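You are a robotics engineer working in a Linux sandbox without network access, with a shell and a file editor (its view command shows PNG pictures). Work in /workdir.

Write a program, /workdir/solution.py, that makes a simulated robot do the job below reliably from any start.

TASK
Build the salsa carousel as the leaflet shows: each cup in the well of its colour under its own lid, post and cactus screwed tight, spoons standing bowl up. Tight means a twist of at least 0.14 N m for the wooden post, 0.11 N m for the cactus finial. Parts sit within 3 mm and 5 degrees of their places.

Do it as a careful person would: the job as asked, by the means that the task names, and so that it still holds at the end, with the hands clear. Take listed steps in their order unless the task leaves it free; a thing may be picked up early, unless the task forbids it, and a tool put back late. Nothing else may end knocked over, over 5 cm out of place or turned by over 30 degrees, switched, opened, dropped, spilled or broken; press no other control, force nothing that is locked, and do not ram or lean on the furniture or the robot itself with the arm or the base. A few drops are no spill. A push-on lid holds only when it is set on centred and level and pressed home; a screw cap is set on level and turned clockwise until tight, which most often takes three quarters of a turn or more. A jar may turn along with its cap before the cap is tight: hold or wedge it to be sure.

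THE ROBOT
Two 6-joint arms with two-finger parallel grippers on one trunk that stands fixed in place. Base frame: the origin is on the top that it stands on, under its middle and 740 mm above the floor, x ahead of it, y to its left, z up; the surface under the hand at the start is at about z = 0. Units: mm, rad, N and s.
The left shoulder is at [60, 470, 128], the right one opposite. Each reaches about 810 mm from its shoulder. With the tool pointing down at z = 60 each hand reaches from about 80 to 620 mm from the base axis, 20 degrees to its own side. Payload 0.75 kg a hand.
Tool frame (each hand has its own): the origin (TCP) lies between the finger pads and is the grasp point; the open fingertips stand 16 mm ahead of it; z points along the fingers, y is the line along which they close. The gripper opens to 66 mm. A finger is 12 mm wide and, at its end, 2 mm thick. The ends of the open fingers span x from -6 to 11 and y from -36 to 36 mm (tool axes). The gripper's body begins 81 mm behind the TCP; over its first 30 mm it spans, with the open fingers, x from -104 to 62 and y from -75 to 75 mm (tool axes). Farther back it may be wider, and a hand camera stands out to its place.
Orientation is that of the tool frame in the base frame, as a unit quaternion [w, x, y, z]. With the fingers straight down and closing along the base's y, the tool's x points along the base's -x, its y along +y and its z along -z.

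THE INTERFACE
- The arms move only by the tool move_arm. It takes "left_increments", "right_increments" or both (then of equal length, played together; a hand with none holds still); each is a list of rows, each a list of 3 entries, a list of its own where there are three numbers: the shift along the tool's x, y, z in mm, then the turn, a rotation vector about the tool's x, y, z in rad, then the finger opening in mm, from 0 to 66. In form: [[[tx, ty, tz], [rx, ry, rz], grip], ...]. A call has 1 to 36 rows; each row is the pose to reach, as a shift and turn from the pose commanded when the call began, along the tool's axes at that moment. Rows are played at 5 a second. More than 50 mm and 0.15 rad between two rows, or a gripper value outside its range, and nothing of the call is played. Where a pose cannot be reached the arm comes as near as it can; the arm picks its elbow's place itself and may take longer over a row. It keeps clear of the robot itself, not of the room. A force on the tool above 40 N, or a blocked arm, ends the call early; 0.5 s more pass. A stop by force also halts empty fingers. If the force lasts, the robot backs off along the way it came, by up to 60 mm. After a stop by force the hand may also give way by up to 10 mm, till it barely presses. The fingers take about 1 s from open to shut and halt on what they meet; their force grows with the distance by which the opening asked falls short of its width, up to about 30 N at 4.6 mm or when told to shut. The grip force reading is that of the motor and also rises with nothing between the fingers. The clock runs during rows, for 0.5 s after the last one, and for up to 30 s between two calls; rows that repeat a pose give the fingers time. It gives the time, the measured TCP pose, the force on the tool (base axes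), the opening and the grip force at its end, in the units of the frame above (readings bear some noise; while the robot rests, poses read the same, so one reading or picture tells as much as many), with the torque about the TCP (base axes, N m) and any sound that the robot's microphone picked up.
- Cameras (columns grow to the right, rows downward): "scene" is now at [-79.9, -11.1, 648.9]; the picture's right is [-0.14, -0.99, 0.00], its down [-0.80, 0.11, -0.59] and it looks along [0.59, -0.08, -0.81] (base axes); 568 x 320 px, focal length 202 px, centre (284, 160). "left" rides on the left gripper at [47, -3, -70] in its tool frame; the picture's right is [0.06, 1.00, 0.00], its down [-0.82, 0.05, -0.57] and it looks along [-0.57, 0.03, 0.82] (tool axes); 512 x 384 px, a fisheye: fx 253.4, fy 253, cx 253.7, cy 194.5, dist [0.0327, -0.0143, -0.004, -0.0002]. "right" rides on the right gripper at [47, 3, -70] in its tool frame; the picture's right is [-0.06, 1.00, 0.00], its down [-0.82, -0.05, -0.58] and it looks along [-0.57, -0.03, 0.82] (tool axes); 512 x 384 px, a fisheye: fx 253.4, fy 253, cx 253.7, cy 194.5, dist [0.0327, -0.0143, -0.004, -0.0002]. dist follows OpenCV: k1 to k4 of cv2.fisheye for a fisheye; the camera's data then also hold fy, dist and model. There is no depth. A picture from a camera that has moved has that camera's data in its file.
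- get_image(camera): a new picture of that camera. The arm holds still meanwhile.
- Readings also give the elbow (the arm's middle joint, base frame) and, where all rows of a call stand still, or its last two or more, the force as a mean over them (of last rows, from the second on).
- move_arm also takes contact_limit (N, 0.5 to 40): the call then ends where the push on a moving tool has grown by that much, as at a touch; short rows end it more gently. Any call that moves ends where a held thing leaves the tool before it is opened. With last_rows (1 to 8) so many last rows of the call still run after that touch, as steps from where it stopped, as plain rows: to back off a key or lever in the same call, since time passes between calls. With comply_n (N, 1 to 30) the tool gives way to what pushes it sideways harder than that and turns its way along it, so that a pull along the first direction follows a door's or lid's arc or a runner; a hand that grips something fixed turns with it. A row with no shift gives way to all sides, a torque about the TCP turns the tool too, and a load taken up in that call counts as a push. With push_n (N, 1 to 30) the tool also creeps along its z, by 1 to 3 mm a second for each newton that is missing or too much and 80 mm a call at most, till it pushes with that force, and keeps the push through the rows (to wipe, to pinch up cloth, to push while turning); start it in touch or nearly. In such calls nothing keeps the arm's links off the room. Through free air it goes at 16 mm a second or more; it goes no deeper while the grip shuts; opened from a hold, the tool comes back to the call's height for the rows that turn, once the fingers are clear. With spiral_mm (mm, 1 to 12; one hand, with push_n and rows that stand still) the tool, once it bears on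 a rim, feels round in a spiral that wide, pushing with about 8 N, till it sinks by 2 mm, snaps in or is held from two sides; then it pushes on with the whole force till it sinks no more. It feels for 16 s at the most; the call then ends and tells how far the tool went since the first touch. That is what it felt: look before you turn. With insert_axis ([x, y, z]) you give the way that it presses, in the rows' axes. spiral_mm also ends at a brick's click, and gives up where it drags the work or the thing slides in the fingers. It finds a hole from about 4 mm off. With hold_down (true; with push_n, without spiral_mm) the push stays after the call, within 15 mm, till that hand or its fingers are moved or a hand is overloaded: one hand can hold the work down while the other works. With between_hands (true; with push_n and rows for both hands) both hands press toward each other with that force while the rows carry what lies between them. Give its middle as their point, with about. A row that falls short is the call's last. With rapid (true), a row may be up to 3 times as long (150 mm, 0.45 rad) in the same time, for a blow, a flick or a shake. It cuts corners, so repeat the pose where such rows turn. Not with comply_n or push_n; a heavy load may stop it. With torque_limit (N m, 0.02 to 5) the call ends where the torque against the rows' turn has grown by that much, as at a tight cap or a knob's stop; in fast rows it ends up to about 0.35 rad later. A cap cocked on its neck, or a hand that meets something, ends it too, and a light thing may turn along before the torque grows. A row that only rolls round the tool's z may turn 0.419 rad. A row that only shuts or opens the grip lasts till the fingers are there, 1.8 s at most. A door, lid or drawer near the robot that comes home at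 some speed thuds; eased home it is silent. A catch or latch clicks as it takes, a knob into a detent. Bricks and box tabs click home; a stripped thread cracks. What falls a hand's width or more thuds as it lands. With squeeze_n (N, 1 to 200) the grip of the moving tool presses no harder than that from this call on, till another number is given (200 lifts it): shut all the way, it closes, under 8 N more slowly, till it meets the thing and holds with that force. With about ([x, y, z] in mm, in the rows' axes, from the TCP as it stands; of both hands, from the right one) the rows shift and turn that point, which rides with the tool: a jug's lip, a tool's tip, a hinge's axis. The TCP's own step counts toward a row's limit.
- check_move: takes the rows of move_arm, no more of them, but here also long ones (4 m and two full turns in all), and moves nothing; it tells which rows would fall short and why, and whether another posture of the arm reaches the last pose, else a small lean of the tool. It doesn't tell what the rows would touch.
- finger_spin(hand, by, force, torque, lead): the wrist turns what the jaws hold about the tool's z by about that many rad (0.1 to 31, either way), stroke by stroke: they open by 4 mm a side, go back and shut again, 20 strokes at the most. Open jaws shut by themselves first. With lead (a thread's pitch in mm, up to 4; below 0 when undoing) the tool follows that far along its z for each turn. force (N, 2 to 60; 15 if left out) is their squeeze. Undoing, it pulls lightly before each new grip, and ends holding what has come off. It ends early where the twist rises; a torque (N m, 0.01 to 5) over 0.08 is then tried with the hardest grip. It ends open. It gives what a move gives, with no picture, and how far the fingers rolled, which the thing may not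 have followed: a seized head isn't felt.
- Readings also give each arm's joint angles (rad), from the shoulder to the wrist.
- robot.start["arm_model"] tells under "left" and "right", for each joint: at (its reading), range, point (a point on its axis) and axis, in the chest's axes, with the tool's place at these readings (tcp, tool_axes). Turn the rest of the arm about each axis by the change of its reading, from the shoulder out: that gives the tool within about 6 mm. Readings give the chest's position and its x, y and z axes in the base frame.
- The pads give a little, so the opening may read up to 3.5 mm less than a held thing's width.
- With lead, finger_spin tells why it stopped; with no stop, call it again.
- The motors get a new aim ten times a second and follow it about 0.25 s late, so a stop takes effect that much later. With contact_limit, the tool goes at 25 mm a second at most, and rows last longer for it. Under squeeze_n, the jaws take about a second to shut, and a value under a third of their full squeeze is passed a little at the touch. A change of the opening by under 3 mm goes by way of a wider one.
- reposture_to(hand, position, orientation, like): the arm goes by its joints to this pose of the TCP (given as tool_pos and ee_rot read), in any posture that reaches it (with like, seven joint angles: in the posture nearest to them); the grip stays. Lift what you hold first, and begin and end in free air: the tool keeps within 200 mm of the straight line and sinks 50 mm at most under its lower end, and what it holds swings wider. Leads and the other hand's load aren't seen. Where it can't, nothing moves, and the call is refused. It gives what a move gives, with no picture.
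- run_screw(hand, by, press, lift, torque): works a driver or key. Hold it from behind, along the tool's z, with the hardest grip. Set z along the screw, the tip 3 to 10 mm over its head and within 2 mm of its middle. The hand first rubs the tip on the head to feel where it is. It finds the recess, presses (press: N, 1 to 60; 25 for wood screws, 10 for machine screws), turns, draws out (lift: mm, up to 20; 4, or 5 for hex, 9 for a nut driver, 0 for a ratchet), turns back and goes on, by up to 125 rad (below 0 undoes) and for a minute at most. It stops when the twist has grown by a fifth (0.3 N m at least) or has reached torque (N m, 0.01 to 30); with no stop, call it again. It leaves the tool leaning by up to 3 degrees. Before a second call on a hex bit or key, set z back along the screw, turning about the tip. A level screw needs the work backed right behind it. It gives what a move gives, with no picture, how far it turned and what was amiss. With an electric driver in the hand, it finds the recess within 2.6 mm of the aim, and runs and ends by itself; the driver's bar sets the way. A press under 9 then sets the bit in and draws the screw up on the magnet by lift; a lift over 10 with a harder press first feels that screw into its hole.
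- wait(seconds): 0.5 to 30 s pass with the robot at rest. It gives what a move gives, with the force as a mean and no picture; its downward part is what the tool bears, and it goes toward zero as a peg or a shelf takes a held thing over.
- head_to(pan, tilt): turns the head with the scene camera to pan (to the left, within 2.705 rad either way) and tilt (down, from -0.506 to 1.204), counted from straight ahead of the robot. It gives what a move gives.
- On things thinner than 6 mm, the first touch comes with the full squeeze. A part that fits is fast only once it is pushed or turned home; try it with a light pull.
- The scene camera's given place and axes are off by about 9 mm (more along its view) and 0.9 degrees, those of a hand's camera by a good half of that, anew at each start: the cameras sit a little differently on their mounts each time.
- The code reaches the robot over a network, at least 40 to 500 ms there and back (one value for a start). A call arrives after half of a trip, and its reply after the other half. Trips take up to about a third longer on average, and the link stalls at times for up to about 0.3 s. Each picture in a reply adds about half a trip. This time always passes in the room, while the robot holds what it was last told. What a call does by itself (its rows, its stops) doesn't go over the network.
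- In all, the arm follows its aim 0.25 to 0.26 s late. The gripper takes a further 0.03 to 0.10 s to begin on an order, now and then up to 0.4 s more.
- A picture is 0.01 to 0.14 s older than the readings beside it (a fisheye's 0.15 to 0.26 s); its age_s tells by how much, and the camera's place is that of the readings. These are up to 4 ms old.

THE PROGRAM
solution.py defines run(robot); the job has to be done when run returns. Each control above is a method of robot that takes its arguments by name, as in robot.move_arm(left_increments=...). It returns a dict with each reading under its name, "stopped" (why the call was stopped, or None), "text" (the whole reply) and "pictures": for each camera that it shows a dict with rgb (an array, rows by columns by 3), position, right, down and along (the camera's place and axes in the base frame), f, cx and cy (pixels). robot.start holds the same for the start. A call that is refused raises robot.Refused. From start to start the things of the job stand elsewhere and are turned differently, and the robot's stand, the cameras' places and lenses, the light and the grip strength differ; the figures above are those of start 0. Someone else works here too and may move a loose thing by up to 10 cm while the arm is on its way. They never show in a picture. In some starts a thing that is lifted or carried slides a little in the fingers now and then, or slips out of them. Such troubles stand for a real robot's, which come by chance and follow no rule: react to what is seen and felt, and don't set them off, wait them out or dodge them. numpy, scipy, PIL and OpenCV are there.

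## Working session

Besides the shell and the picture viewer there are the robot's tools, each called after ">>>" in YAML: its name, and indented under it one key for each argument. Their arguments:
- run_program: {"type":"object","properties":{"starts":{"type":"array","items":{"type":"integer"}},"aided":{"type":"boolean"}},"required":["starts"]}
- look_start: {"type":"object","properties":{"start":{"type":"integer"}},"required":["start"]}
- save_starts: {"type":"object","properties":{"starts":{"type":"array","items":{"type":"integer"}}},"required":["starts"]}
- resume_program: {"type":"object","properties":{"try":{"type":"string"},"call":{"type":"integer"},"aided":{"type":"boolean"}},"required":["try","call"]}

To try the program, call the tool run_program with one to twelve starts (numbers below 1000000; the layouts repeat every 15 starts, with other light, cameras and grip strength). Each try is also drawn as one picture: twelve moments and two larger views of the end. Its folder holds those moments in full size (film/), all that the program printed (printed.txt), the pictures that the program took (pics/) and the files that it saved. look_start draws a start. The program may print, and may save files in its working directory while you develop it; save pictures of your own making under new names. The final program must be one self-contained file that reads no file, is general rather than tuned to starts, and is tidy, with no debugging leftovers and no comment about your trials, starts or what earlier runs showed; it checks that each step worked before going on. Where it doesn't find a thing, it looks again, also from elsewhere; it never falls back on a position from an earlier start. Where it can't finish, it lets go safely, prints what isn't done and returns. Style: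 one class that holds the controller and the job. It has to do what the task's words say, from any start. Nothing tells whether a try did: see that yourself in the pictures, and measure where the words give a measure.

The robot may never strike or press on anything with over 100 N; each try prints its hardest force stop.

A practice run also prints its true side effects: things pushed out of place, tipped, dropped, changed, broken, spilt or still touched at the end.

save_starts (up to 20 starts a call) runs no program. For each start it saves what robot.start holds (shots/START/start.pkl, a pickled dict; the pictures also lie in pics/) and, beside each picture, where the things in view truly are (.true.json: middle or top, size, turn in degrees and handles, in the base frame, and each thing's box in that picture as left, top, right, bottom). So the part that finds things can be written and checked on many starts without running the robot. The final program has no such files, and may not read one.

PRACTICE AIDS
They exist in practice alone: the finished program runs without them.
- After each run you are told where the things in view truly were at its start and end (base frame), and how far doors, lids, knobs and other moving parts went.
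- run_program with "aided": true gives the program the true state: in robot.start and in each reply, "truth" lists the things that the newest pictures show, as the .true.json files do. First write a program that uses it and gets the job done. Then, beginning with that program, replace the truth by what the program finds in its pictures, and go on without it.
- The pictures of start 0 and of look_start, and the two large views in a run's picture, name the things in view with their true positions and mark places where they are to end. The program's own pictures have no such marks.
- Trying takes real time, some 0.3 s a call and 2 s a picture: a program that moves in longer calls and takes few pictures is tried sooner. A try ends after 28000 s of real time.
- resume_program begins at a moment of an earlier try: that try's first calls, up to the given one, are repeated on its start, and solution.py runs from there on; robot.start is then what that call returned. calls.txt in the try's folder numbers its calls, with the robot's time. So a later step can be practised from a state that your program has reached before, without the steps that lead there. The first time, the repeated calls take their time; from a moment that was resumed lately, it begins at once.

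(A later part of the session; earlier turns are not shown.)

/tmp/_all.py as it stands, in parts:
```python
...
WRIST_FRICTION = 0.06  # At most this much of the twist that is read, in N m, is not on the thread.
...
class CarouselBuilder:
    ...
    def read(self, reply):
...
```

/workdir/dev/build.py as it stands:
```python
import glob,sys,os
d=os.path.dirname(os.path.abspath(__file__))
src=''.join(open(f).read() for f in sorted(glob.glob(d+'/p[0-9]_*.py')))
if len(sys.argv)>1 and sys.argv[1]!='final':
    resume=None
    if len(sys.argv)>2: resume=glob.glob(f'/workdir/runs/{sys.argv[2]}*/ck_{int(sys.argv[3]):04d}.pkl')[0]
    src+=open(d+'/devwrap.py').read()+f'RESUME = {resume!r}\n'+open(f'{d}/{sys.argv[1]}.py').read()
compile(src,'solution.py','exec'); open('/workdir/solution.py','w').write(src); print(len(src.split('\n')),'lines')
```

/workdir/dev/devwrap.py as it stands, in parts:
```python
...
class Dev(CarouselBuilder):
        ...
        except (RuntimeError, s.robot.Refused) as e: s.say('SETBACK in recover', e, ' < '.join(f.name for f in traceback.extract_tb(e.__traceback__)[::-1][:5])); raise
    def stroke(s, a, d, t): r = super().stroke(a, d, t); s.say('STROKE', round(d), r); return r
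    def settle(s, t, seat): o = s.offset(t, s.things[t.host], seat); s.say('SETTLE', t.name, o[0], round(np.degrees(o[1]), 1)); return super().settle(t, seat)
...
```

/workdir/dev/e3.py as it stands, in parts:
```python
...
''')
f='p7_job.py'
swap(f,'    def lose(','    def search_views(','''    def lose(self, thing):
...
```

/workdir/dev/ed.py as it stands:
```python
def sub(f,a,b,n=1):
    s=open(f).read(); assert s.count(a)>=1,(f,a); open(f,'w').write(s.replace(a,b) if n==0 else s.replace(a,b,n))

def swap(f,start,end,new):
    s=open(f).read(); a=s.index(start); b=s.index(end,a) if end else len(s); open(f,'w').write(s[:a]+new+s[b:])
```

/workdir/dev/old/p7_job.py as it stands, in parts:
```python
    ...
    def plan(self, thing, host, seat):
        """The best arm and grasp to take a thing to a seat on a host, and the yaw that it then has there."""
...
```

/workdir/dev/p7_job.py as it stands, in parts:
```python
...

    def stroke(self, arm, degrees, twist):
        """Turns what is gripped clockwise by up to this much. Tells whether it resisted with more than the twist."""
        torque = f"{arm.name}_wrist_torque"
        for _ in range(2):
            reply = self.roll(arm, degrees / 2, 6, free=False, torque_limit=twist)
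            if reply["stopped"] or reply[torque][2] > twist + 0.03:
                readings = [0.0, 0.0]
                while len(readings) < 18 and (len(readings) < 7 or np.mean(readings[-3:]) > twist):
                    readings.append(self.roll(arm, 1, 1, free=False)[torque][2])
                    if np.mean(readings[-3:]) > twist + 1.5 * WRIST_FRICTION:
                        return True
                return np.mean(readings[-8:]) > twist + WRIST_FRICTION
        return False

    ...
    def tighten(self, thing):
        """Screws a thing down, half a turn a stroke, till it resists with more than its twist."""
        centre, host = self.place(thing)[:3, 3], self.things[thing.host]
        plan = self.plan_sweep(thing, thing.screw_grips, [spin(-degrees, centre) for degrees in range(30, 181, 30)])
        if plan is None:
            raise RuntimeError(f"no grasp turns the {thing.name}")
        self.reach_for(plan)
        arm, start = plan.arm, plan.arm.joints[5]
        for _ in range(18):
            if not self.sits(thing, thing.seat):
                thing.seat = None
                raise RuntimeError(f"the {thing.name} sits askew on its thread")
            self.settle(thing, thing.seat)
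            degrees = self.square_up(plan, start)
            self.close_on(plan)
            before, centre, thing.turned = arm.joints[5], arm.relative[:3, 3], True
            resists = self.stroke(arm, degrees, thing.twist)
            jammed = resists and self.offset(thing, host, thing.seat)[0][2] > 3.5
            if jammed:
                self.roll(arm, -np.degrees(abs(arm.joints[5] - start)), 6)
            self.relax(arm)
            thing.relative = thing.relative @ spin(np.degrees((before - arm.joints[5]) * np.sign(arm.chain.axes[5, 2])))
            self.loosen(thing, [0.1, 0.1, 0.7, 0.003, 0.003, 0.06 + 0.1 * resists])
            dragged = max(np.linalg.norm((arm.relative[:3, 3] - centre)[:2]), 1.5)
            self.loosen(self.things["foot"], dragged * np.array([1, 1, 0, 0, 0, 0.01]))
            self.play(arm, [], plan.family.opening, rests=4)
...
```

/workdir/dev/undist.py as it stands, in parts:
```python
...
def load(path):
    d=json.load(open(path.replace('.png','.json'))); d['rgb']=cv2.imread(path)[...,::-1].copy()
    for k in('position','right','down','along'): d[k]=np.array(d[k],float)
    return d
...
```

```bash
cd /workdir/dev; cat > /tmp/g.py <<'E'
import pickle,glob,numpy as np
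for f in sorted(glob.glob('/workdir/runs/02[134]_*/log.pkl')):
    L=pickle.load(open(f,'rb')); M=[e for e in L if e[1]=='move_arm']; out=[]; free={}
    for i,e in enumerate(M):
        if 'torque_limit' in e[2]:
            h='left' if 'left_increments' in e[2] else 'right'; tw=e[2]['torque_limit']; r=[]
            for x in M[i+1:i+20]:
                if len(x[2].get(h+'_increments',[]))==4: r.append(x[3][h+'_wrist_torque'][2])
                else: break
            if not r: free.setdefault(tw,[]).append(e[3][h+'_wrist_torque'][2])
            elif len(out)<3 or tw<.12: out.append(f"{'P' if tw>.12 else 'C'}{h[0]} F{e[3][h+'_grasp_force']:.0f} f{100*np.median(free.get(tw,[0])):.0f}: "+' '.join(f'{100*v:.0f}' for v in r))
    print(f.split('/')[3],' | '.join(out))
E
timeout 300 python3 /tmp/g.py | cut -c1-200
```

```text
021_start100 Pr F33 f4: 0 13 17 20 26 24 | Cr F33 f4: 1 19 18 18 16 18 15 18 18 18 18 22 22
021_start101 Pl F33 f4: -11 3 15 22 25 23 | Cl F33 f4: 14 14 18 21 17 19 24 20
021_start88 Pl F33 f3: -6 7 23 27 31
021_start89 Pl F33 f4: -12 6 24 22 23 23 25 | Cl F34 f4: -1 19 17 17 19 19 18 18 16 19 14 17 19 18 20 16
021_start90 Pl F30 f4: -2 13 20 22 24 25 | Cl F30 f4: -2 9 16 17 15 19 17 17 19 20 22
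021_start91 Pl F25 f5: 4 14 26 23 27 | Cl F25 f5: 6 11 15 16 16 17 18 19 22 23 | Cl F25 f5: 8 14 12 17 19 19 23 | Cl F25 f5: 7 14 15 17 21 18 19 24
021_start92 Pl F20 f5: 0 12 21 21 26 25 | Cl F20 f4: 16 34 42
021_start93 Pl F33 f5: 9 25 30 27 | Cl F33 f5: 2 14 15 16 16 17 17 16 15 20 24 22
021_start94 Pl F25 f5: 23 25 29 | Cl F25 f5: 17 19 19 19 17 19 22 20
021_start95 Pl F28 f4: 7 24 25 21 | Cl F28 f4: -1 12 18 18 16 19 20 14 20 20 18 14 19 17 15 20
021_start96 Pl F28 f5: 16 25 18 18 23 20 20 20 22 23 23 25 | Cl F28 f5: 17 18 18 16 19 16 19 19 21 16 16 18 17 23 22 | Cl F28 f5: 18 18 16 19 16 19 19 21 16 16 18 17 23 22
021_start97 Pl F25 f3: 11 23 24 22 23 17 19 19 22 14 15 11 | Pl F25 f3: 1 13 21 21 16 19 15 16 16 13 14 18 19 17 18 17 | Pl F25 f3: -2 17 28 23 21 | Cl F25 f6: 7 15 15 19 17 22 22
023_start102 Pr F33 f5: 6 22 21 26 22 28 | Cr F33 f4: -4 16 17 15 19 14 14 19 18 15 19 18 18 21 21 19
023_start103 Pl F33 f1: -6 3 28 27 27 | Cl F32 f3: -1 19 20 20 24
023_start105 Pl F25 f4: 0 13 29 27 25 | Cl F25 f4: 4 18 23 27
023_start118 Pl F25 f2: -8 3 21 31 30 | Cl F25 f6: 20 23 23
023_start120 Pl F27 f4: 6 21 31 24 | Cl F26 f4: 13 27 33
023_start133 
023_start135 Pl F33 f4: 6 24 28 26 | Cl F33 f5: -3 13 17 20 15 21 18 18 19 20 22
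023_start148 Pl F28 f6: -9 9 27 28 27 | Cl F27 f3: -4 16 23 16 22
023_start150 Pl F27 f3: -4 6 21 25 25 | Cl F27 f5: 6 19 21 27
023_start163 Pl F33 f4: 0 18 26 26 | Cl F33 f4: 0 14 18 14 17 15 17 23 18 17 18 22 15 22 23 20
023_start98 Pr F28 f4: 22 21 22 21 27 | Cr F28 f4: 6 9 17 13 13 13 12 15 19 20 23
023_start99 Pr F33 f3: 6 21 21 23 23 27 | Cr F33 f4: -1 11 14 17 18 17 18 16 19 21 22
024_start165 Pl F23 f4: -3 13 21 18 18 16 17 14 13 13 | Pl F23 f4: -3 14 26 18 20 21 19 18 11 17 16 12 11 | Pl F24 f4: -1 13 19 17 20 19 19 17 15 12 9 | Cl F23 f4: 7 11 15 14 19 24 22
024_start166 Pl F32 f3: -5 16 27 26 29 | Cl F33 f3: 2 15 23 22 26
024_start169 Pl F33 f4: -4 13 29 25 27 | Cl F33 f5: 11 17 17 20 19 16 17 17 20 15 16 16 17 22 19 15
024_start170 Pl F28 f4: 21 20 26 28 | Cl F28 f5: 8 13 19 17 15 11 17 17 19 18 20 20 21
024_start171 Pl F33 f5: -3 16 25 23 30 | Cl F33 f4: 5 16 20 15 18 17 14 17 19 19 18 19 18 22 16 18
024_start174 Pr F24 f4: 15 22 25 21 25 | Cr F24 f5: -4 14 12 15 16 25 22
024_start176 Pl F33 f4: 0 16 25 29 | Cl F33 f3: 4 12 19 10 16 16 13 16 14 17 17 14 17 18 17 21 | Cl F33 f3: 1 14 22 17 21 21 17 25
024_start177 Pr F25 f5: -11 9 23 29 30 | Cr F26 f4: 1 15 12 16 21 25
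024_start178 Pl F33 f2: -14 7 28 30 34 | Cl F33 f4: -4 10 18 21 18 22
024_start180 Pl F30 f4: -3 7 21 25 28 | Cl F30 f5: 15 31 35
024_start185 Pl F31 f4: -2 16 26 28 | Cl F31 f0: 2 | Cl F31 f4: 8 12 16 16 16 18 20 22 15 22 21 21
024_start193 Pl F29 f2: 23 28 25 | Cl F29 f5: -1 15 17 19 21 17 19 22 20
```

```bash
cd /workdir/dev; cat > _e.py <<'E'
from ed import *
sub('p7_job.py','''    def stroke(self, arm, degrees, twist):
        """Turns what is gripped clockwise by up to this much. Tells whether it resisted with more than the twist."""
''','''    def stroke(self, arm, degrees, twist, peaks):
        """Turns what is gripped clockwise by up to this much. Tells whether it resisted with more than the twist.

        The readings are noisy, so the twist must be passed clearly, or for long, or at the peaks of three strokes.
        """
''')
sub('p7_job.py','''                return np.mean(readings[-8:]) > twist + WRIST_FRICTION
''','''                peaks.append(np.convolve(readings, np.ones(3) / 3).max())
                return max(np.mean(readings[-8:]), sum(peaks[-3:]) / 3) > twist + WRIST_FRICTION
''')
sub('p7_job.py','arm, start = plan.arm, plan.arm.joints[5]','arm, start, peaks = plan.arm, plan.arm.joints[5], []')
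sub('p7_job.py','self.stroke(arm, degrees, thing.twist)','self.stroke(arm, degrees, thing.twist, peaks)')
sub('p7_job.py','thing.seat)[0][2] > 3.5','thing.seat)[0][2] > 4.3')
sub('devwrap.py','def stroke(s, a, d, t): r = super().stroke(a, d, t)','def stroke(s, a, d, *t): r = super().stroke(a, d, *t)')
E
python3 _e.py; cat p0_geom.py p1_shapes.py
```

```text
"""Builds the salsa carousel with two arms, guided by the head and hand cameras."""
from copy import copy
from itertools import combinations, islice, product, takewhile
from types import SimpleNamespace

import cv2
import numpy as np
from scipy.linalg import block_diag
from scipy.spatial.transform import Rotation

# ---------------------------------------------------------------------------------------------
# Poses: 4 x 4 matrices in mm. A twist is (shift, rotation vector) about a given point.

UP = np.array([0.0, 0.0, 1.0])


def pose(position=(0, 0, 0), rotation=None):
    matrix = np.eye(4)
    matrix[:3, 3] = position
    if rotation is not None:
        matrix[:3, :3] = rotation
    return matrix


def turn(vector):
    return cv2.Rodrigues(np.asarray(vector, float).reshape(3, 1))[0]


def turn_vector(rotation):
    return Rotation.from_matrix(rotation).as_rotvec()


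def turn_z(angle):
    return turn([0, 0, angle])


def rotation_of(columns):
    u, _, vt = np.linalg.svd(np.asarray(columns, float))
    return u @ vt


def inverse(matrix):
    return pose(-matrix[:3, :3].T @ matrix[:3, 3], matrix[:3, :3].T)


def apply(matrix, points):
    return np.asarray(points, float) @ matrix[:3, :3].T + matrix[:3, 3]


def twisted(matrix, twist, about=None):
    about = matrix[:3, 3] if about is None else about
    rotation = turn(twist[3:])
    return pose(about + rotation @ (matrix[:3, 3] - about) + twist[:3], rotation @ matrix[:3, :3])


def twist_between(start, end):
    return np.r_[end[:3, 3] - start[:3, 3], turn_vector(end[:3, :3] @ start[:3, :3].T)]


def unit(vector):
    vector = np.asarray(vector, float)
    return vector / (np.linalg.norm(vector, axis=-1, keepdims=True) + 1e-12)


def align(source, target):
    """The smallest rotation that takes one direction to another."""
    axis = np.cross(source, target)
    return turn(unit(axis) * np.arctan2(np.linalg.norm(axis), np.dot(source, target)))


def wrap(angle, period=2 * np.pi):
    return (angle + period / 2) % period - period / 2


def heading(vector):
    return np.arctan2(vector[1], vector[0])


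def level(angle):
    return np.array([np.cos(angle), np.sin(angle), 0.0])


def skew(v):
    return np.array([[0, -v[2], v[1]], [v[2], 0, -v[0]], [-v[1], v[0], 0.0]])


# ---------------------------------------------------------------------------------------------
# Shapes of the parts, made of turned pieces and slabs. They serve both vision and planning.

COLOURS = dict(
    table=(170, 170, 170), red=(180, 80, 72), yellow=(215, 170, 70), green=(80, 132, 88), blue=(72, 100, 152),
    wood=(155, 105, 73), pine=(195, 158, 112), hole=(45, 28, 15), brass=(215, 175, 70), bronze=(115, 72, 20),
    white=(242, 238, 232), shade=(80, 72, 62), iron=(68, 66, 64), steel=(170, 170, 172), cream=(170, 163, 145),
    glaze=(128, 118, 102), teal=(55, 150, 140), paper=(215, 212, 200), print=(110, 75, 45), ivory=(222, 215, 194),
    olive=(72, 60, 20), beech=(190, 130, 88), mixed=(150, 145, 130))
MATERIAL = {name: number for number, name in enumerate(COLOURS)}
WELL_COLOURS = ("yellow", "blue", "green", "red")
WELLS = [67.3 * level(np.pi / 4 + k * np.pi / 2) + 10 * UP for k in range(4)]
SOCKETS = [pose(86.3 * level(k * np.pi / 2) + 10 * UP, turn_z((k + 1) * np.pi / 2)) for k in range(4)]
RACK_HOLES = [pose((x, 0, 8)) for x in (-75, -25, 25, 75)]
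SIDEWAYS = turn([0, np.pi / 2, 0])


def lathe(profile, position=(0, 0, 0), rotation=None):
    """A turned piece. Each entry is (radius, height), with the material where a new one begins."""
    outline = np.array([entry[:2] for entry in profile], float)
    names = []
    for entry in profile[:-1]:
        names.append(entry[2] if len(entry) > 2 else names[-1])
    radius, middle = outline[:, 0].max(), (outline[:, 1].min() + outline[:, 1].max()) / 2
    return SimpleNamespace(
        outline=outline - [0, middle], material=np.array([MATERIAL[name] for name in names]),
        pose=pose(position, rotation) @ pose(middle * UP), half=np.array([radius, radius, np.ptp(outline[:, 1]) / 2]))


def rod(radius, low, high, material, position=(0, 0, 0), rotation=None):
    return lathe([(0, low, material), (radius, low), (radius, high), (0, high)], position, rotation)


def slab(size, material, position, rotation=None):
    return SimpleNamespace(outline=None, material=MATERIAL[material], pose=pose(position, rotation),
                           half=np.array(size) / 2)


def rim_points(piece):
    """Points round the two ends and the waist of a piece."""
    if piece.outline is None:
        return apply(piece.pose, np.array(list(product((-1, 1), repeat=3))) * piece.half)
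    count = int(np.clip(piece.half[0] / 2, 8, 48))
    circle = np.array([level(angle) for angle in np.arange(count) * 2 * np.pi / count])
    heights = np.linspace(-1, 1, 2 + int(piece.half[2] / 8))
    return apply(piece.pose, np.vstack([(circle + height * UP) * piece.half for height in heights]))


def make_body(*pieces):
    points = np.vstack([rim_points(piece) for piece in pieces])
    middle = (points.min(0) + points.max(0)) / 2
    return SimpleNamespace(pieces=pieces, points=points, middle=middle,
                           bound=np.linalg.norm(points - middle, axis=1).max() + 1)


def turntable_body():
    wells = [lathe([(28, 0, colour), (28, 4.4), (23.7, 4.4), (23.25, 0)], place)
             for colour, place in zip(WELL_COLOURS, WELLS)]
    sockets = [lathe([(10.5, 0, "bronze"), (10.5, 23.4, "brass"), (7.5, 23.4), (5.9, 21.5, "hole"), (5.9, 0)],
                     place[:3, 3]) for place in SOCKETS]
    return make_body(lathe([(6.4, 0, "wood"), (105, 0), (105, 10), (18, 10)]),
                     lathe([(18, 10, "wood"), (18, 34), (6.4, 34, "hole"), (6.4, 10), (6.4, 0)]), *wells, *sockets)


def cup_body(colour):
    return make_body(lathe([(0, 0, colour), (21.7, 0), (21.7, 5), (26, 12), (27.7, 21, "mixed"), (27.7, 28, "cream"),
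                            (27.7, 37.2, colour), (28.2, 44), (26.2, 46), (24, 44.8, "glaze"), (23, 25),
                            (18.55, 2.6, "shade"), (0, 2.6)]))


def lid_body(colour):
    return make_body(lathe([(0, 0, "ivory"), (21, 0), (22.8, 6, colour), (27.8, 6), (27.8, 8.3), (7, 13)]),
                     lathe([(7, 13, colour), (7, 26.5), (5.5, 28), (0, 28)]))


def cactus_body(high_side):
    """The arm on one side is a little higher than the other; a side of zero gives the mean of both."""
    def stem(radius, low, high, x):
        return lathe([(0, low, "green"), (radius, low), (radius, high - 2), (radius - 0.6, high - 0.6),
                      (radius - 2, high), (0, high)], (x, 0, 0))

    pieces = [lathe([(3, 6, "hole"), (3, 0, "brass"), (10.9, 0, "bronze"), (10.9, 11.4, "brass"), (7.8, 11.4)]),
              stem(7.8, 11.4, 61.4, 0)]
    for side in (-1, 1):
        elbow, tip = 29.5 + 3 * side * high_side, 52.6 + 2.6 * side * high_side
        pieces += [rod(5, 0, 14.8, "green", elbow * UP, turn([0, side * np.pi / 2, 0])),
                   rod(5, -1.5, 9.6, "green", (13.3 * side, 0, elbow), turn([0, side * np.pi / 4, 0])),
                   stem(5, elbow + 4.2, tip, 19 * side)]
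    return make_body(*pieces)


def leaflet_body():
    lean = turn([0, 0.5, 0])
    pictures = [(150, 215, 33, "iron"), (50, 208, 33, "shade"), (-50, 223, 34, "print"), (-150, 212, 34, "mixed"),
                (150, 128, 30, "mixed"), (50, 128, 30, "mixed"), (-55, 125, 27, "mixed"), (-150, 122, 24, "mixed"),
                (150, 36, 24, "mixed"), (22, 42, 35, "print"), (-126, 45, 34, "print")]
    return make_body(slab((8, 420, 310), "paper", lean @ [4, 0, 155], lean),
                     *[rod(radius, -0.5, 0, colour, lean @ [0, y, z], lean @ SIDEWAYS)
                       for y, z, radius, colour in pictures])


FOOT = make_body(lathe([(0, 0, "iron"), (70, 0), (70, 7), (30, 14), (6, 14)]),
                 lathe([(6, 14, "steel"), (6, 64), (4, 65), (4, 76), (3, 77), (0, 77)]))
# How the sides of these parts look depends on the light, and on what the polished brass mirrors.
RINGS = [make_body(lathe([(6.4, 0, "white"), (27, 0, side), (27, 8, "white"), (6.4, 8, "shade"), (6.4, 0)]))
         for side in ("white", "glaze")]
COLLARS = [make_body(lathe([(6.4, 0, face), (14, 0, "bronze"), (14, 8, face), (6.4, 8, "hole"), (6.4, 0)]))
           for face in ("brass", "olive")]
POSTS = [make_body(lathe([(4, 8, "hole"), (4, 0, "brass"), (11.9, 0, ferrule), (11.9, 11, "bronze"), (11.9, 14, shaft),
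                          (11.9, 74.5), (2.9, 74.5)]), lathe([(2.9, 74.5, "steel"), (2.9, 83), (2, 84), (0, 84)]))
         for ferrule, shaft in (("bronze", "wood"), ("bronze", "beech"), ("mixed", "beech"))]
SPOON = make_body(lathe([(0, 0, "teal"), (4, 0), (5.4, 2), (5.4, 66), (4, 70), (2, 70)]), rod(2, 70, 84, "mixed"),
                  *[rod(11.5, -4, 4, "mixed", (0, 0, z), turn([-np.pi / 2, 0, 0])) for z in (95, 105)])
RACK = make_body(slab((200, 56, 30), "pine", (0, 0, 15)))
PEG_BLOCK = make_body(slab((140, 56, 15), "pine", (0, 0, 7.5)), *[rod(3, 15, 27, "pine", (x, 0, 0)) for x in (-36, 36)])
```

```bash
cd /workdir/runs; for r in 170 177; do echo == $r; grep "SETBACK\|LOSE\|ASIDE\|STUDI\|RESCUE\|SHOVE\|MAKE ROOM\|left the tool" 024_start$r/dev.txt | cut -c1-170; done; echo; for f in 024_*/dev.txt; do echo -n "${f:9:3}: "; grep LOWERED $f | sed -E 's/.*LOWERED ([a-z ]+) \[.*/\1/' | uniq -c | awk '$1>1{printf "%s ", $0}' | tr -s ' '; echo; done; python3 - <<'E'
import re,glob,numpy as np
for f in sorted(glob.glob('/workdir/runs/024_*/dev.txt')):
    F=[(np.linalg.norm(np.array(m[2].split(),float)).round(),int(m[1])) for m in re.finditer(r'\[(\d+)\]   play .* F \[(.*?)\]',open(f).read())]
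    print(f[-11:-8],[(float(a),b) for a,b in sorted(F)[-2:]],end='; ')
E
```

```text
== 170
[155] TEXT move_arm stopped in row 13 (right hand): the held thing left the tool; the commanded pose is now the measured one ['stopped in row 13 (right hand): the held th
[155] SETBACK RuntimeError('the right arm was stopped: stopped in row 13 (right hand): the held thing left the tool; the commanded pose is now the measured one') play < p
[156] LOSE green cup
[192] MAKE ROOM green cup ()
[326] MAKE ROOM post ()
[326] ASIDE post
[350] MAKE ROOM post ()
[459] SETBACK RuntimeError('the cactus does not show where it was') reach_for < pick < fit < advance < logged
== 177
[67] SETBACK RuntimeError('the turntable is not in the hand as it should be') pick < fit < advance < logged
[68] TEXT move_arm stopped in row 1 (left hand): the held thing left the tool; the commanded pose is now the measured one ['stopped in row 1 (left hand): the held thing l
[68] LOSE turntable
[106] SETBACK RuntimeError('the collar has slipped out of the fingers') check_hold < pick < fit < advance < logged
[107] TEXT move_arm stopped in row 1 (left hand): the held thing left the tool; the commanded pose is now the measured one ['stopped in row 1 (left hand): the held thing 
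[107] LOSE collar

165: 
166:  4 green cup 
169: 
170:  2 post 
171: 
174: 
176:  2 ring 5 red cup 
177: 
178: 
180: 
185:  2 green cup 2 post 
193: 
165 [(24.0, 852), (26.0, 845)]; 166 [(27.0, 199), (28.0, 229)]; 169 [(26.0, 729), (28.0, 333)]; 170 [(25.0, 697), (27.0, 696)]; 171 [(28.0, 155), (28.0, 289)]; 174 [(23.0, 264), (23.0, 399)]; 176 [(27.0, 308), (27.0, 314)]; 177 [(26.0, 121), (26.0, 314)]; 178 [(28.0, 169), (28.0, 171)]; 180 [(25.0, 237), (26.0, 596)]; 185 [(26.0, 169), (26.0, 175)]; 193 [(25.0, 286), (28.0, 170)]; 
```

```bash
cd /workdir/runs; grep -h "LOWERED green cup" 024_start166/dev.txt 024_start185/dev.txt; grep -h "LOWERED red cup\|LOWERED ring" 024_start176/dev.txt; n=$(grep -m1 "LOWERED red cup" 024_start176/dev.txt | sed 's/^\[\([0-9]*\)\].*/\1/'); awk -F'[][]' -v A=$n '$2>=A-16 && $2<=A+10' 024_start176/dev.txt | sed 's/yaws.*//; s/Tz.*j5/j5/' | cut -c1-170
```

```text
[205] LOWERED green cup [1.2 1.1 4.6] 0.4
[214] LOWERED green cup [3.7 2.  3.9] 0.7
[221] LOWERED green cup [2.3 0.3 4.9] 0.5
[230] LOWERED green cup [1.6 0.9 0.9] 0.4
[170] LOWERED green cup [1.  1.3 3.6] 0.2
[180] LOWERED green cup [0.2 1.  1. ] 0.4
[62] LOWERED ring [ 1.8 -2.1 49.5] 1.0
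[76] LOWERED ring [-0.4 -0.1  0.8] 0.2
[150] LOWERED red cup [0.  0.6 4.3] 0.2
[157] LOWERED red cup [0.6 0.5 4.3] 0.3
[163] LOWERED red cup [0.7 1.7 5.3] 0.7
[171] LOWERED red cup [-0.6  0.1  4.1] 0.4
[181] LOWERED red cup [0.  0.8 0.7] 0.1
[134]   play l 21 at [324.4 468.6 250.9] miss [-5.6 -1.5  0.9 -0.9 -0.4 -0.3] w 38.1 F [7.2 0.1 4. ] j5 -3.7 -3.4
[135]   play r 15 at [ 216.7 -225.8  109.7] miss [-0.4  2.4  2.6 -0.1 -0.9  0.3] w 66.4 F [1.3 1.1 4.5] j5 0.2 0.1
[136] look right ['red cup'] True red cup:0.87/1.1/0.5 blue cup:0.87/1.4/0.1 green lid:1.00/0.4/0.2 blue lid:1.00/0.9/0.6 red lid:0.90/0.5/0.3 FAIL:  red cup err [ 4.2 -1
[137]   play r 6 at [ 220.5 -220.7   71. ] miss [-0.7  0.7 -0.9  0.1  0.2  0.1] w 66.4 F [0.5 2.  4.1] j5 -1.3 -1.3
[138] look right ['red cup'] True rack:0.96/0.5/0.4 red cup:0.77/0.7/0.3 blue cup:0.86/0.8/0.2 green lid:1.00/0.3/0.2 blue lid:0.81/0.6/0.4 FAIL:  red cup err [ 4.3 -1.6 
[139]   play r 10 at [ 224.9 -216.9   49.7] miss [ 1.1 -0.1  1.1  0.   0.1 -0.1] w 66.4 F [1.3 1.1 4.2] j5 -1.5 -0.9
[140]   play r 10 at [ 223.8 -216.9   49. ] miss [ 0.  -0.2  0.5 -0.2 -0.5 -0.2] w 66.4 F [1.4 0.9 3.2] j5 0.2 -0.4
[141] look right ['red cup'] True rack:0.91/0.4/0.4 red cup:0.69/0.6/0.2 blue cup:0.85/0.6/0.1 blue lid:0.71/0.6/0.1 FAIL:  red cup err [ 4.4 -1.3  0. ] tilt 0/0.0 
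[142]   play r 0 at [ 223.5 -216.6   48. ] miss [-0.9  0.  -0.2  0.1  0.1  0.5] w 54.7 F [0.6 1.8 5.8] j5 -0.5 -0.4
[143]   play r 8 at [ 223.3 -216.3   77. ] miss [-0.2  0.3 -1.   0.   0.   0.1] w 54.7 F [ 1.   0.4 -7.5] j5 -0.7 -0.7
[144] look right ['red cup'] True rack:0.93/0.5/0.6 red cup:0.62/0.6/0.9 blue cup:0.95/0.2/0.3 green lid:1.00/0.2/0.3 blue lid:0.79/0.5/0.5 FAIL:  red cup err [ 3.8 -1.6 
[145]   play r 17 at [349.6   7.2 105.7] miss [ 0.2 -1.7 -1.1 -0.6  0.3 -0.3] w 54.7 F [0.9 1.5 4.2] j5 0.7 0.7
[146] look right ['red cup', 'turntable'] True turntable:0.85/1.4/0.2 rack:1.00/0.9/1.0 fourth spoon:1.00/0.7/0.4 red cup:0.59/3.5/2.0 FAIL:  red cup err [ 3.1 -1.6  1.2]
[147]   play r 5 at [349.    9.8  94.1] miss [-0.8  0.  -1.7  0.   0.1  0.1] w 54.7 F [10. 16.  0.] j5 0.7 0.7
[148] look right ['red cup'] True turntable:0.86/0.4/0.0 rack:1.00/0.8/1.0 fourth spoon:1.00/0.1/0.0 red cup:0.65/1.4/0.6 collar:1.00/0.6/0.1 FAIL:  red cup err [ 2.3 -3.
[149]   play r 4 at [350.2  10.8  87.3] miss [ 0.1  0.6  1.1  0.  -0.  -0.1] w 54.7 F [0.  1.5 3.5] j5 1.0 0.9
[150]   play r 6 at [350.   10.6  82.6] miss [-0.1  0.4  5.2  0.2 -0.1 -0. ] w 54.7 F [-1.9 -1.3  9.4] j5 1.0 0.7
[150] LOWERED red cup [0.  0.6 4.3] 0.2
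[151]   play r 7 at [349.9  10.1 103.9] miss [-0.1 -0.1 -1.3 -0.   0.   0. ] w 54.7 F [ 0.6  1.4 -6.9] j5 0.8 0.6
[152] look right ['red cup', 'turntable'] True turntable:0.87/0.9/0.1 rack:1.00/0.8/0.8 red cup:0.57/0.2/0.2 fourth spoon:1.00/0.3/0.2 FAIL:  red cup err [ 2.5 -2.8  1. ]
[153]   play r 4 at [350.5  11.7  97.7] miss [ 0.3  1.4  2.6  0.4 -0.2  0.1] w 54.7 F [0.3 0.4 3.1] j5 0.7 0.6
[154] look right ['red cup'] True turntable:0.87/0.7/0.1 rack:1.00/0.6/0.7 fourth spoon:1.00/0.0/0.1 red cup:0.63/0.2/0.0 FAIL:  red cup err [ 1.8 -3.4  1.3] tilt 2/0.4 
[155]   play r 6 at [350.1   8.9  86.7] miss [-0.2 -1.5  0.8 -0.3  0.2 -0.2] w 54.7 F [0.6 0.7 3.3] j5 0.9 0.9
[156]   play r 10 at [350.7   9.8  85.3] miss [ 0.4 -0.5 -0.6  0.  -0.1  0. ] w 54.4 F [0.9 0.3 3.5] j5 0.7 0.6
[157]   play r 5 at [350.7  10.7  82.3] miss [ 0.4  0.3  6.3  0.2 -0.3 -0.1] w 54.4 F [-3.5 -6.5 12.2] j5 0.9 0.8
[157] LOWERED red cup [0.6 0.5 4.3] 0.3
[158]   play r 8 at [350.5  10.8 102.9] miss [ 0.2  0.4 -2.  -0.2  0.3 -0.1] w 54.4 F [ 0.8  1.8 -6.6] j5 0.8 0.6
[159] look right ['red cup', 'turntable'] True turntable:0.87/0.7/0.3 rack:1.00/0.5/0.8 red cup:0.63/0.7/0.7 fourth spoon:1.00/0.2/0.3 FAIL:  red cup err [ 2.5 -2.6  1. ]
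[160]   play r 4 at [350.9  11.8  96.1] miss [-0.4 -0.1  1.3 -0.1 -0.   0.5] w 54.4 F [ 9.  16.5 -0.1] j5 0.2 0.4
```

```bash
cd /workdir/dev; python3 build.py final; python3 - <<'E'
import ast,re,builtins
src=open('/workdir/solution.py').read(); t=ast.parse(src)
defs=[n.name for n in ast.walk(t) if isinstance(n,(ast.FunctionDef,ast.ClassDef))]
defs+=[x.id for n in t.body if isinstance(n,ast.Assign) for g in n.targets for x in ast.walk(g) if isinstance(x,ast.Name)]
defs+=[a.asname or a.name for n in t.body if isinstance(n,(ast.Import,ast.ImportFrom)) for a in n.names]
print('unused',[d for d in defs if len(re.findall(r'\b'+d+r'\b',src))<2])
top=set(defs)|set(dir(builtins))
for f in [n for n in t.body if isinstance(n,ast.FunctionDef)]+[m for n in t.body if isinstance(n,ast.ClassDef) for m in n.body if isinstance(m,ast.FunctionDef)]:
    st={n.id for n in ast.walk(f) if isinstance(n,ast.Name) and isinstance(n.ctx,ast.Store)}|{n.arg for n in ast.walk(f) if isinstance(n,ast.arg)}
    ld={n.id for n in ast.walk(f) if isinstance(n,ast.Name) and isinstance(n.ctx,ast.Load)}
    if st-ld-{'_','self'} and f.name!='describe': print('unused local',f.name,st-ld-{'_','self'})
    if ld-st-top: print('undefined',f.name,ld-st-top)
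print('long',[i for i,l in enumerate(src.split('\n'),1) if len(l)>120],'classes',[n.name for n in ast.walk(t) if isinstance(n,ast.ClassDef)])
E
grep -n "open(\|truth\|pickle\|print(\|#" ../solution.py | cut -c1-150; cat p3_kin.py | head -75
```

```text
2126 lines
unused ['__init__']
undefined persist {'trouble'}
long [] classes ['CarouselBuilder']
11:# ---------------------------------------------------------------------------------------------
12:# Poses: 4 x 4 matrices in mm. A twist is (shift, rotation vector) about a given point.
87:# ---------------------------------------------------------------------------------------------
88:# Shapes of the parts, made of turned pieces and slabs. They serve both vision and planning.
190:# How the sides of these parts look depends on the light, and on what the polished brass mirrors.
203:# ---------------------------------------------------------------------------------------------
204:# Vision. Things are found by matching drawn templates, and measured by fitting their edges.
205:# A scene is a list of (body, pose).
584:# ---------------------------------------------------------------------------------------------
585:# Arm kinematics. An error vector describes how the true arm differs from the one that is read.
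594:STRIDE = np.repeat([36.0, 0.13], 3)  # The usual shift and turn of one row.
687:# ---------------------------------------------------------------------------------------------
688:# The gripper's shape, and clearances.
690:PAD = np.array([3.7, 0.0, 13.0])  # Where a thing is held: the middle of the pads, just behind their tips.
757:# ---------------------------------------------------------------------------------------------
758:# The things on the table, and how they are held. Angles here are in degrees.
766:POOR_MATCHES = {"leaflet": 0.4, "rack": 0.6}  # Their templates are rough, so these scores are good enough.
768:PATIENCE = 1500.0  # After this many seconds, a step that keeps failing is given up.
769:SCREW_REACH = 525.0  # How far from its shoulder an upright hand can still turn the cactus.
770:WRIST_FRICTION = 0.06  # At most this much of the twist that is read, in N m, is not on the thread.
771:ON_AXIS = ("foot", "post")  # What sits on these sits on the spindle or a thread.
880:    # ----- The estimate
1001:    # ----- Looking
1214:    # ----- Moving
1306:    # ----- Finding room
1425:    # ----- Knowing where things are
1536:    # ----- Choosing grasps
1597:    # ----- Taking hold and letting go
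1670:    # ----- Setting things in their places
1738:        widest = 5 if thing in self.spoons else 2.7  # This far down, a spoon can only be inside its socket.
1870:    # ----- Moving the carousel
1943:    # ----- The job
2076:                print(f"Setback: {trouble}.")
2121:        print(f"Not done: {left}." if left else "The carousel is built.")

# ---------------------------------------------------------------------------------------------
# Arm kinematics. An error vector describes how the true arm differs from the one that is read.

JOINTS = [0, 1, 3, 4, 5, 6]
OFFSETS, SAG, BASE, LINKS, WRIST, DRIFT = (
    slice(0, 6), slice(6, 9), slice(9, 15), slice(15, 21), slice(21, 27), slice(27, 33))
DRIFT_SIGMA = np.r_[[0.4] * 3, [0.002] * 3]
ERROR_SIGMA = np.r_[0.015, 0.02, 0.02, 0.045, 0.045, 0.045, [0.008] * 3, 5, 5, 3, [0.008] * 3, [2.0] * 6,
                    1, 1, 2, [0.005] * 3, DRIFT_SIGMA]
NO_ERROR = np.zeros(len(ERROR_SIGMA))
STRIDE = np.repeat([36.0, 0.13], 3)  # The usual shift and turn of one row.
DOWN = np.diag([-1.0, 1.0, -1.0])


def make_chain(model, chest):
    """The arm with all its joints at zero, where it stands straight up."""
    chain = SimpleNamespace(
        points=np.array(model["point"], float)[JOINTS] + chest, axes=unit(np.array(model["axis"], float)[JOINTS]),
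        tool=pose(np.array(model["tcp"]) + chest, rotation_of(np.array(model["tool_axes"]).T)),
        limits=np.array(model["range"])[JOINTS])
    chain.tool, chain.points, chain.axes = forward(chain, -np.array(model["at"])[JOINTS])
    return chain


def forward(chain, joints, error=NO_ERROR):
    """Tool pose, joint points and joint axes at these joint angles."""
    angles, shoulder = joints + error[OFFSETS], chain.points[1]
    upper, fore = np.sin(joints[1]), np.sin(joints[1] + joints[2])
    angles[[1, 2, 4]] += error[SAG] * [upper + fore, fore, np.sin(joints[1] + joints[2] + joints[4])]
    rotation = turn(error[BASE][3:])
    shift = error[BASE][:3] + shoulder - rotation @ shoulder
    points, axes = np.empty((6, 3)), np.empty((6, 3))
    for j in range(6):
        if j in (2, 3):
            shift = shift + rotation @ error[LINKS][3 * j - 6:3 * j - 3]
        points[j], axes[j] = rotation @ chain.points[j] + shift, rotation @ chain.axes[j]
        rotation = rotation @ turn(chain.axes[j] * angles[j])
        shift = points[j] - rotation @ chain.points[j]
    tool = pose(shift, rotation) @ chain.tool @ pose(error[WRIST][:3], turn(error[WRIST][3:]))
    return twisted(tool, error[DRIFT]), points, axes


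def ideal_joints(chain, target):
    """Joint angles of a flawless arm, elbow up and wrist bent down, or None out of reach."""
    shoulder, elbow, wrist = chain.points[[1, 2, 4]]
    upper, fore = np.linalg.norm(elbow - shoulder), np.linalg.norm(wrist - elbow)
    reach = apply(target @ inverse(chain.tool), wrist) - shoulder
    bend = (reach @ reach - upper ** 2 - fore ** 2) / (2 * upper * fore)
    if abs(bend) >= 1:
        return None
    bend = np.arccos(bend)
    lean = np.arctan2(np.hypot(*reach[:2]), reach[2]) - np.arctan2(fore * np.sin(bend), upper + fore * np.cos(bend))
    hand = (turn_z(heading(reach)) @ turn([0, lean + bend, 0])).T @ target[:3, :3] @ chain.tool[:3, :3].T
    crook = np.arctan2(*(elbow - shoulder)[[0, 2]])
    sense = np.sign(chain.axes[:, 2])
    return np.array([sense[0] * heading(reach), lean - crook, bend + crook, sense[3] * heading(hand[:, 2]),
                     np.arccos(np.clip(hand[2, 2], -1, 1)), sense[5] * np.arctan2(hand[2, 1], -hand[2, 0])])


def solve_joints(chain, target, error, slack=2):
    """Joint readings at which the true tool is at the target, or None. Plans, with no slack, are rough and cautious."""
    aim, joints = target, ideal_joints(chain, target)
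    for _ in range(1 + slack):
        if joints is None:
            return None
        aim = aim @ inverse(forward(chain, joints, error)[0]) @ target
        joints = ideal_joints(chain, aim)
    if joints is None or joints[2] < 0.37 - 0.05 * slack or joints[4] < 0.3 - 0.1 * slack:
        return None
    spare = np.ptp(chain.limits, axis=1) / 2 - abs(joints - chain.limits.mean(1))
    return joints if (spare > 0.15 - 0.06 * slack).all() else None


def friction_lag(joints):
```

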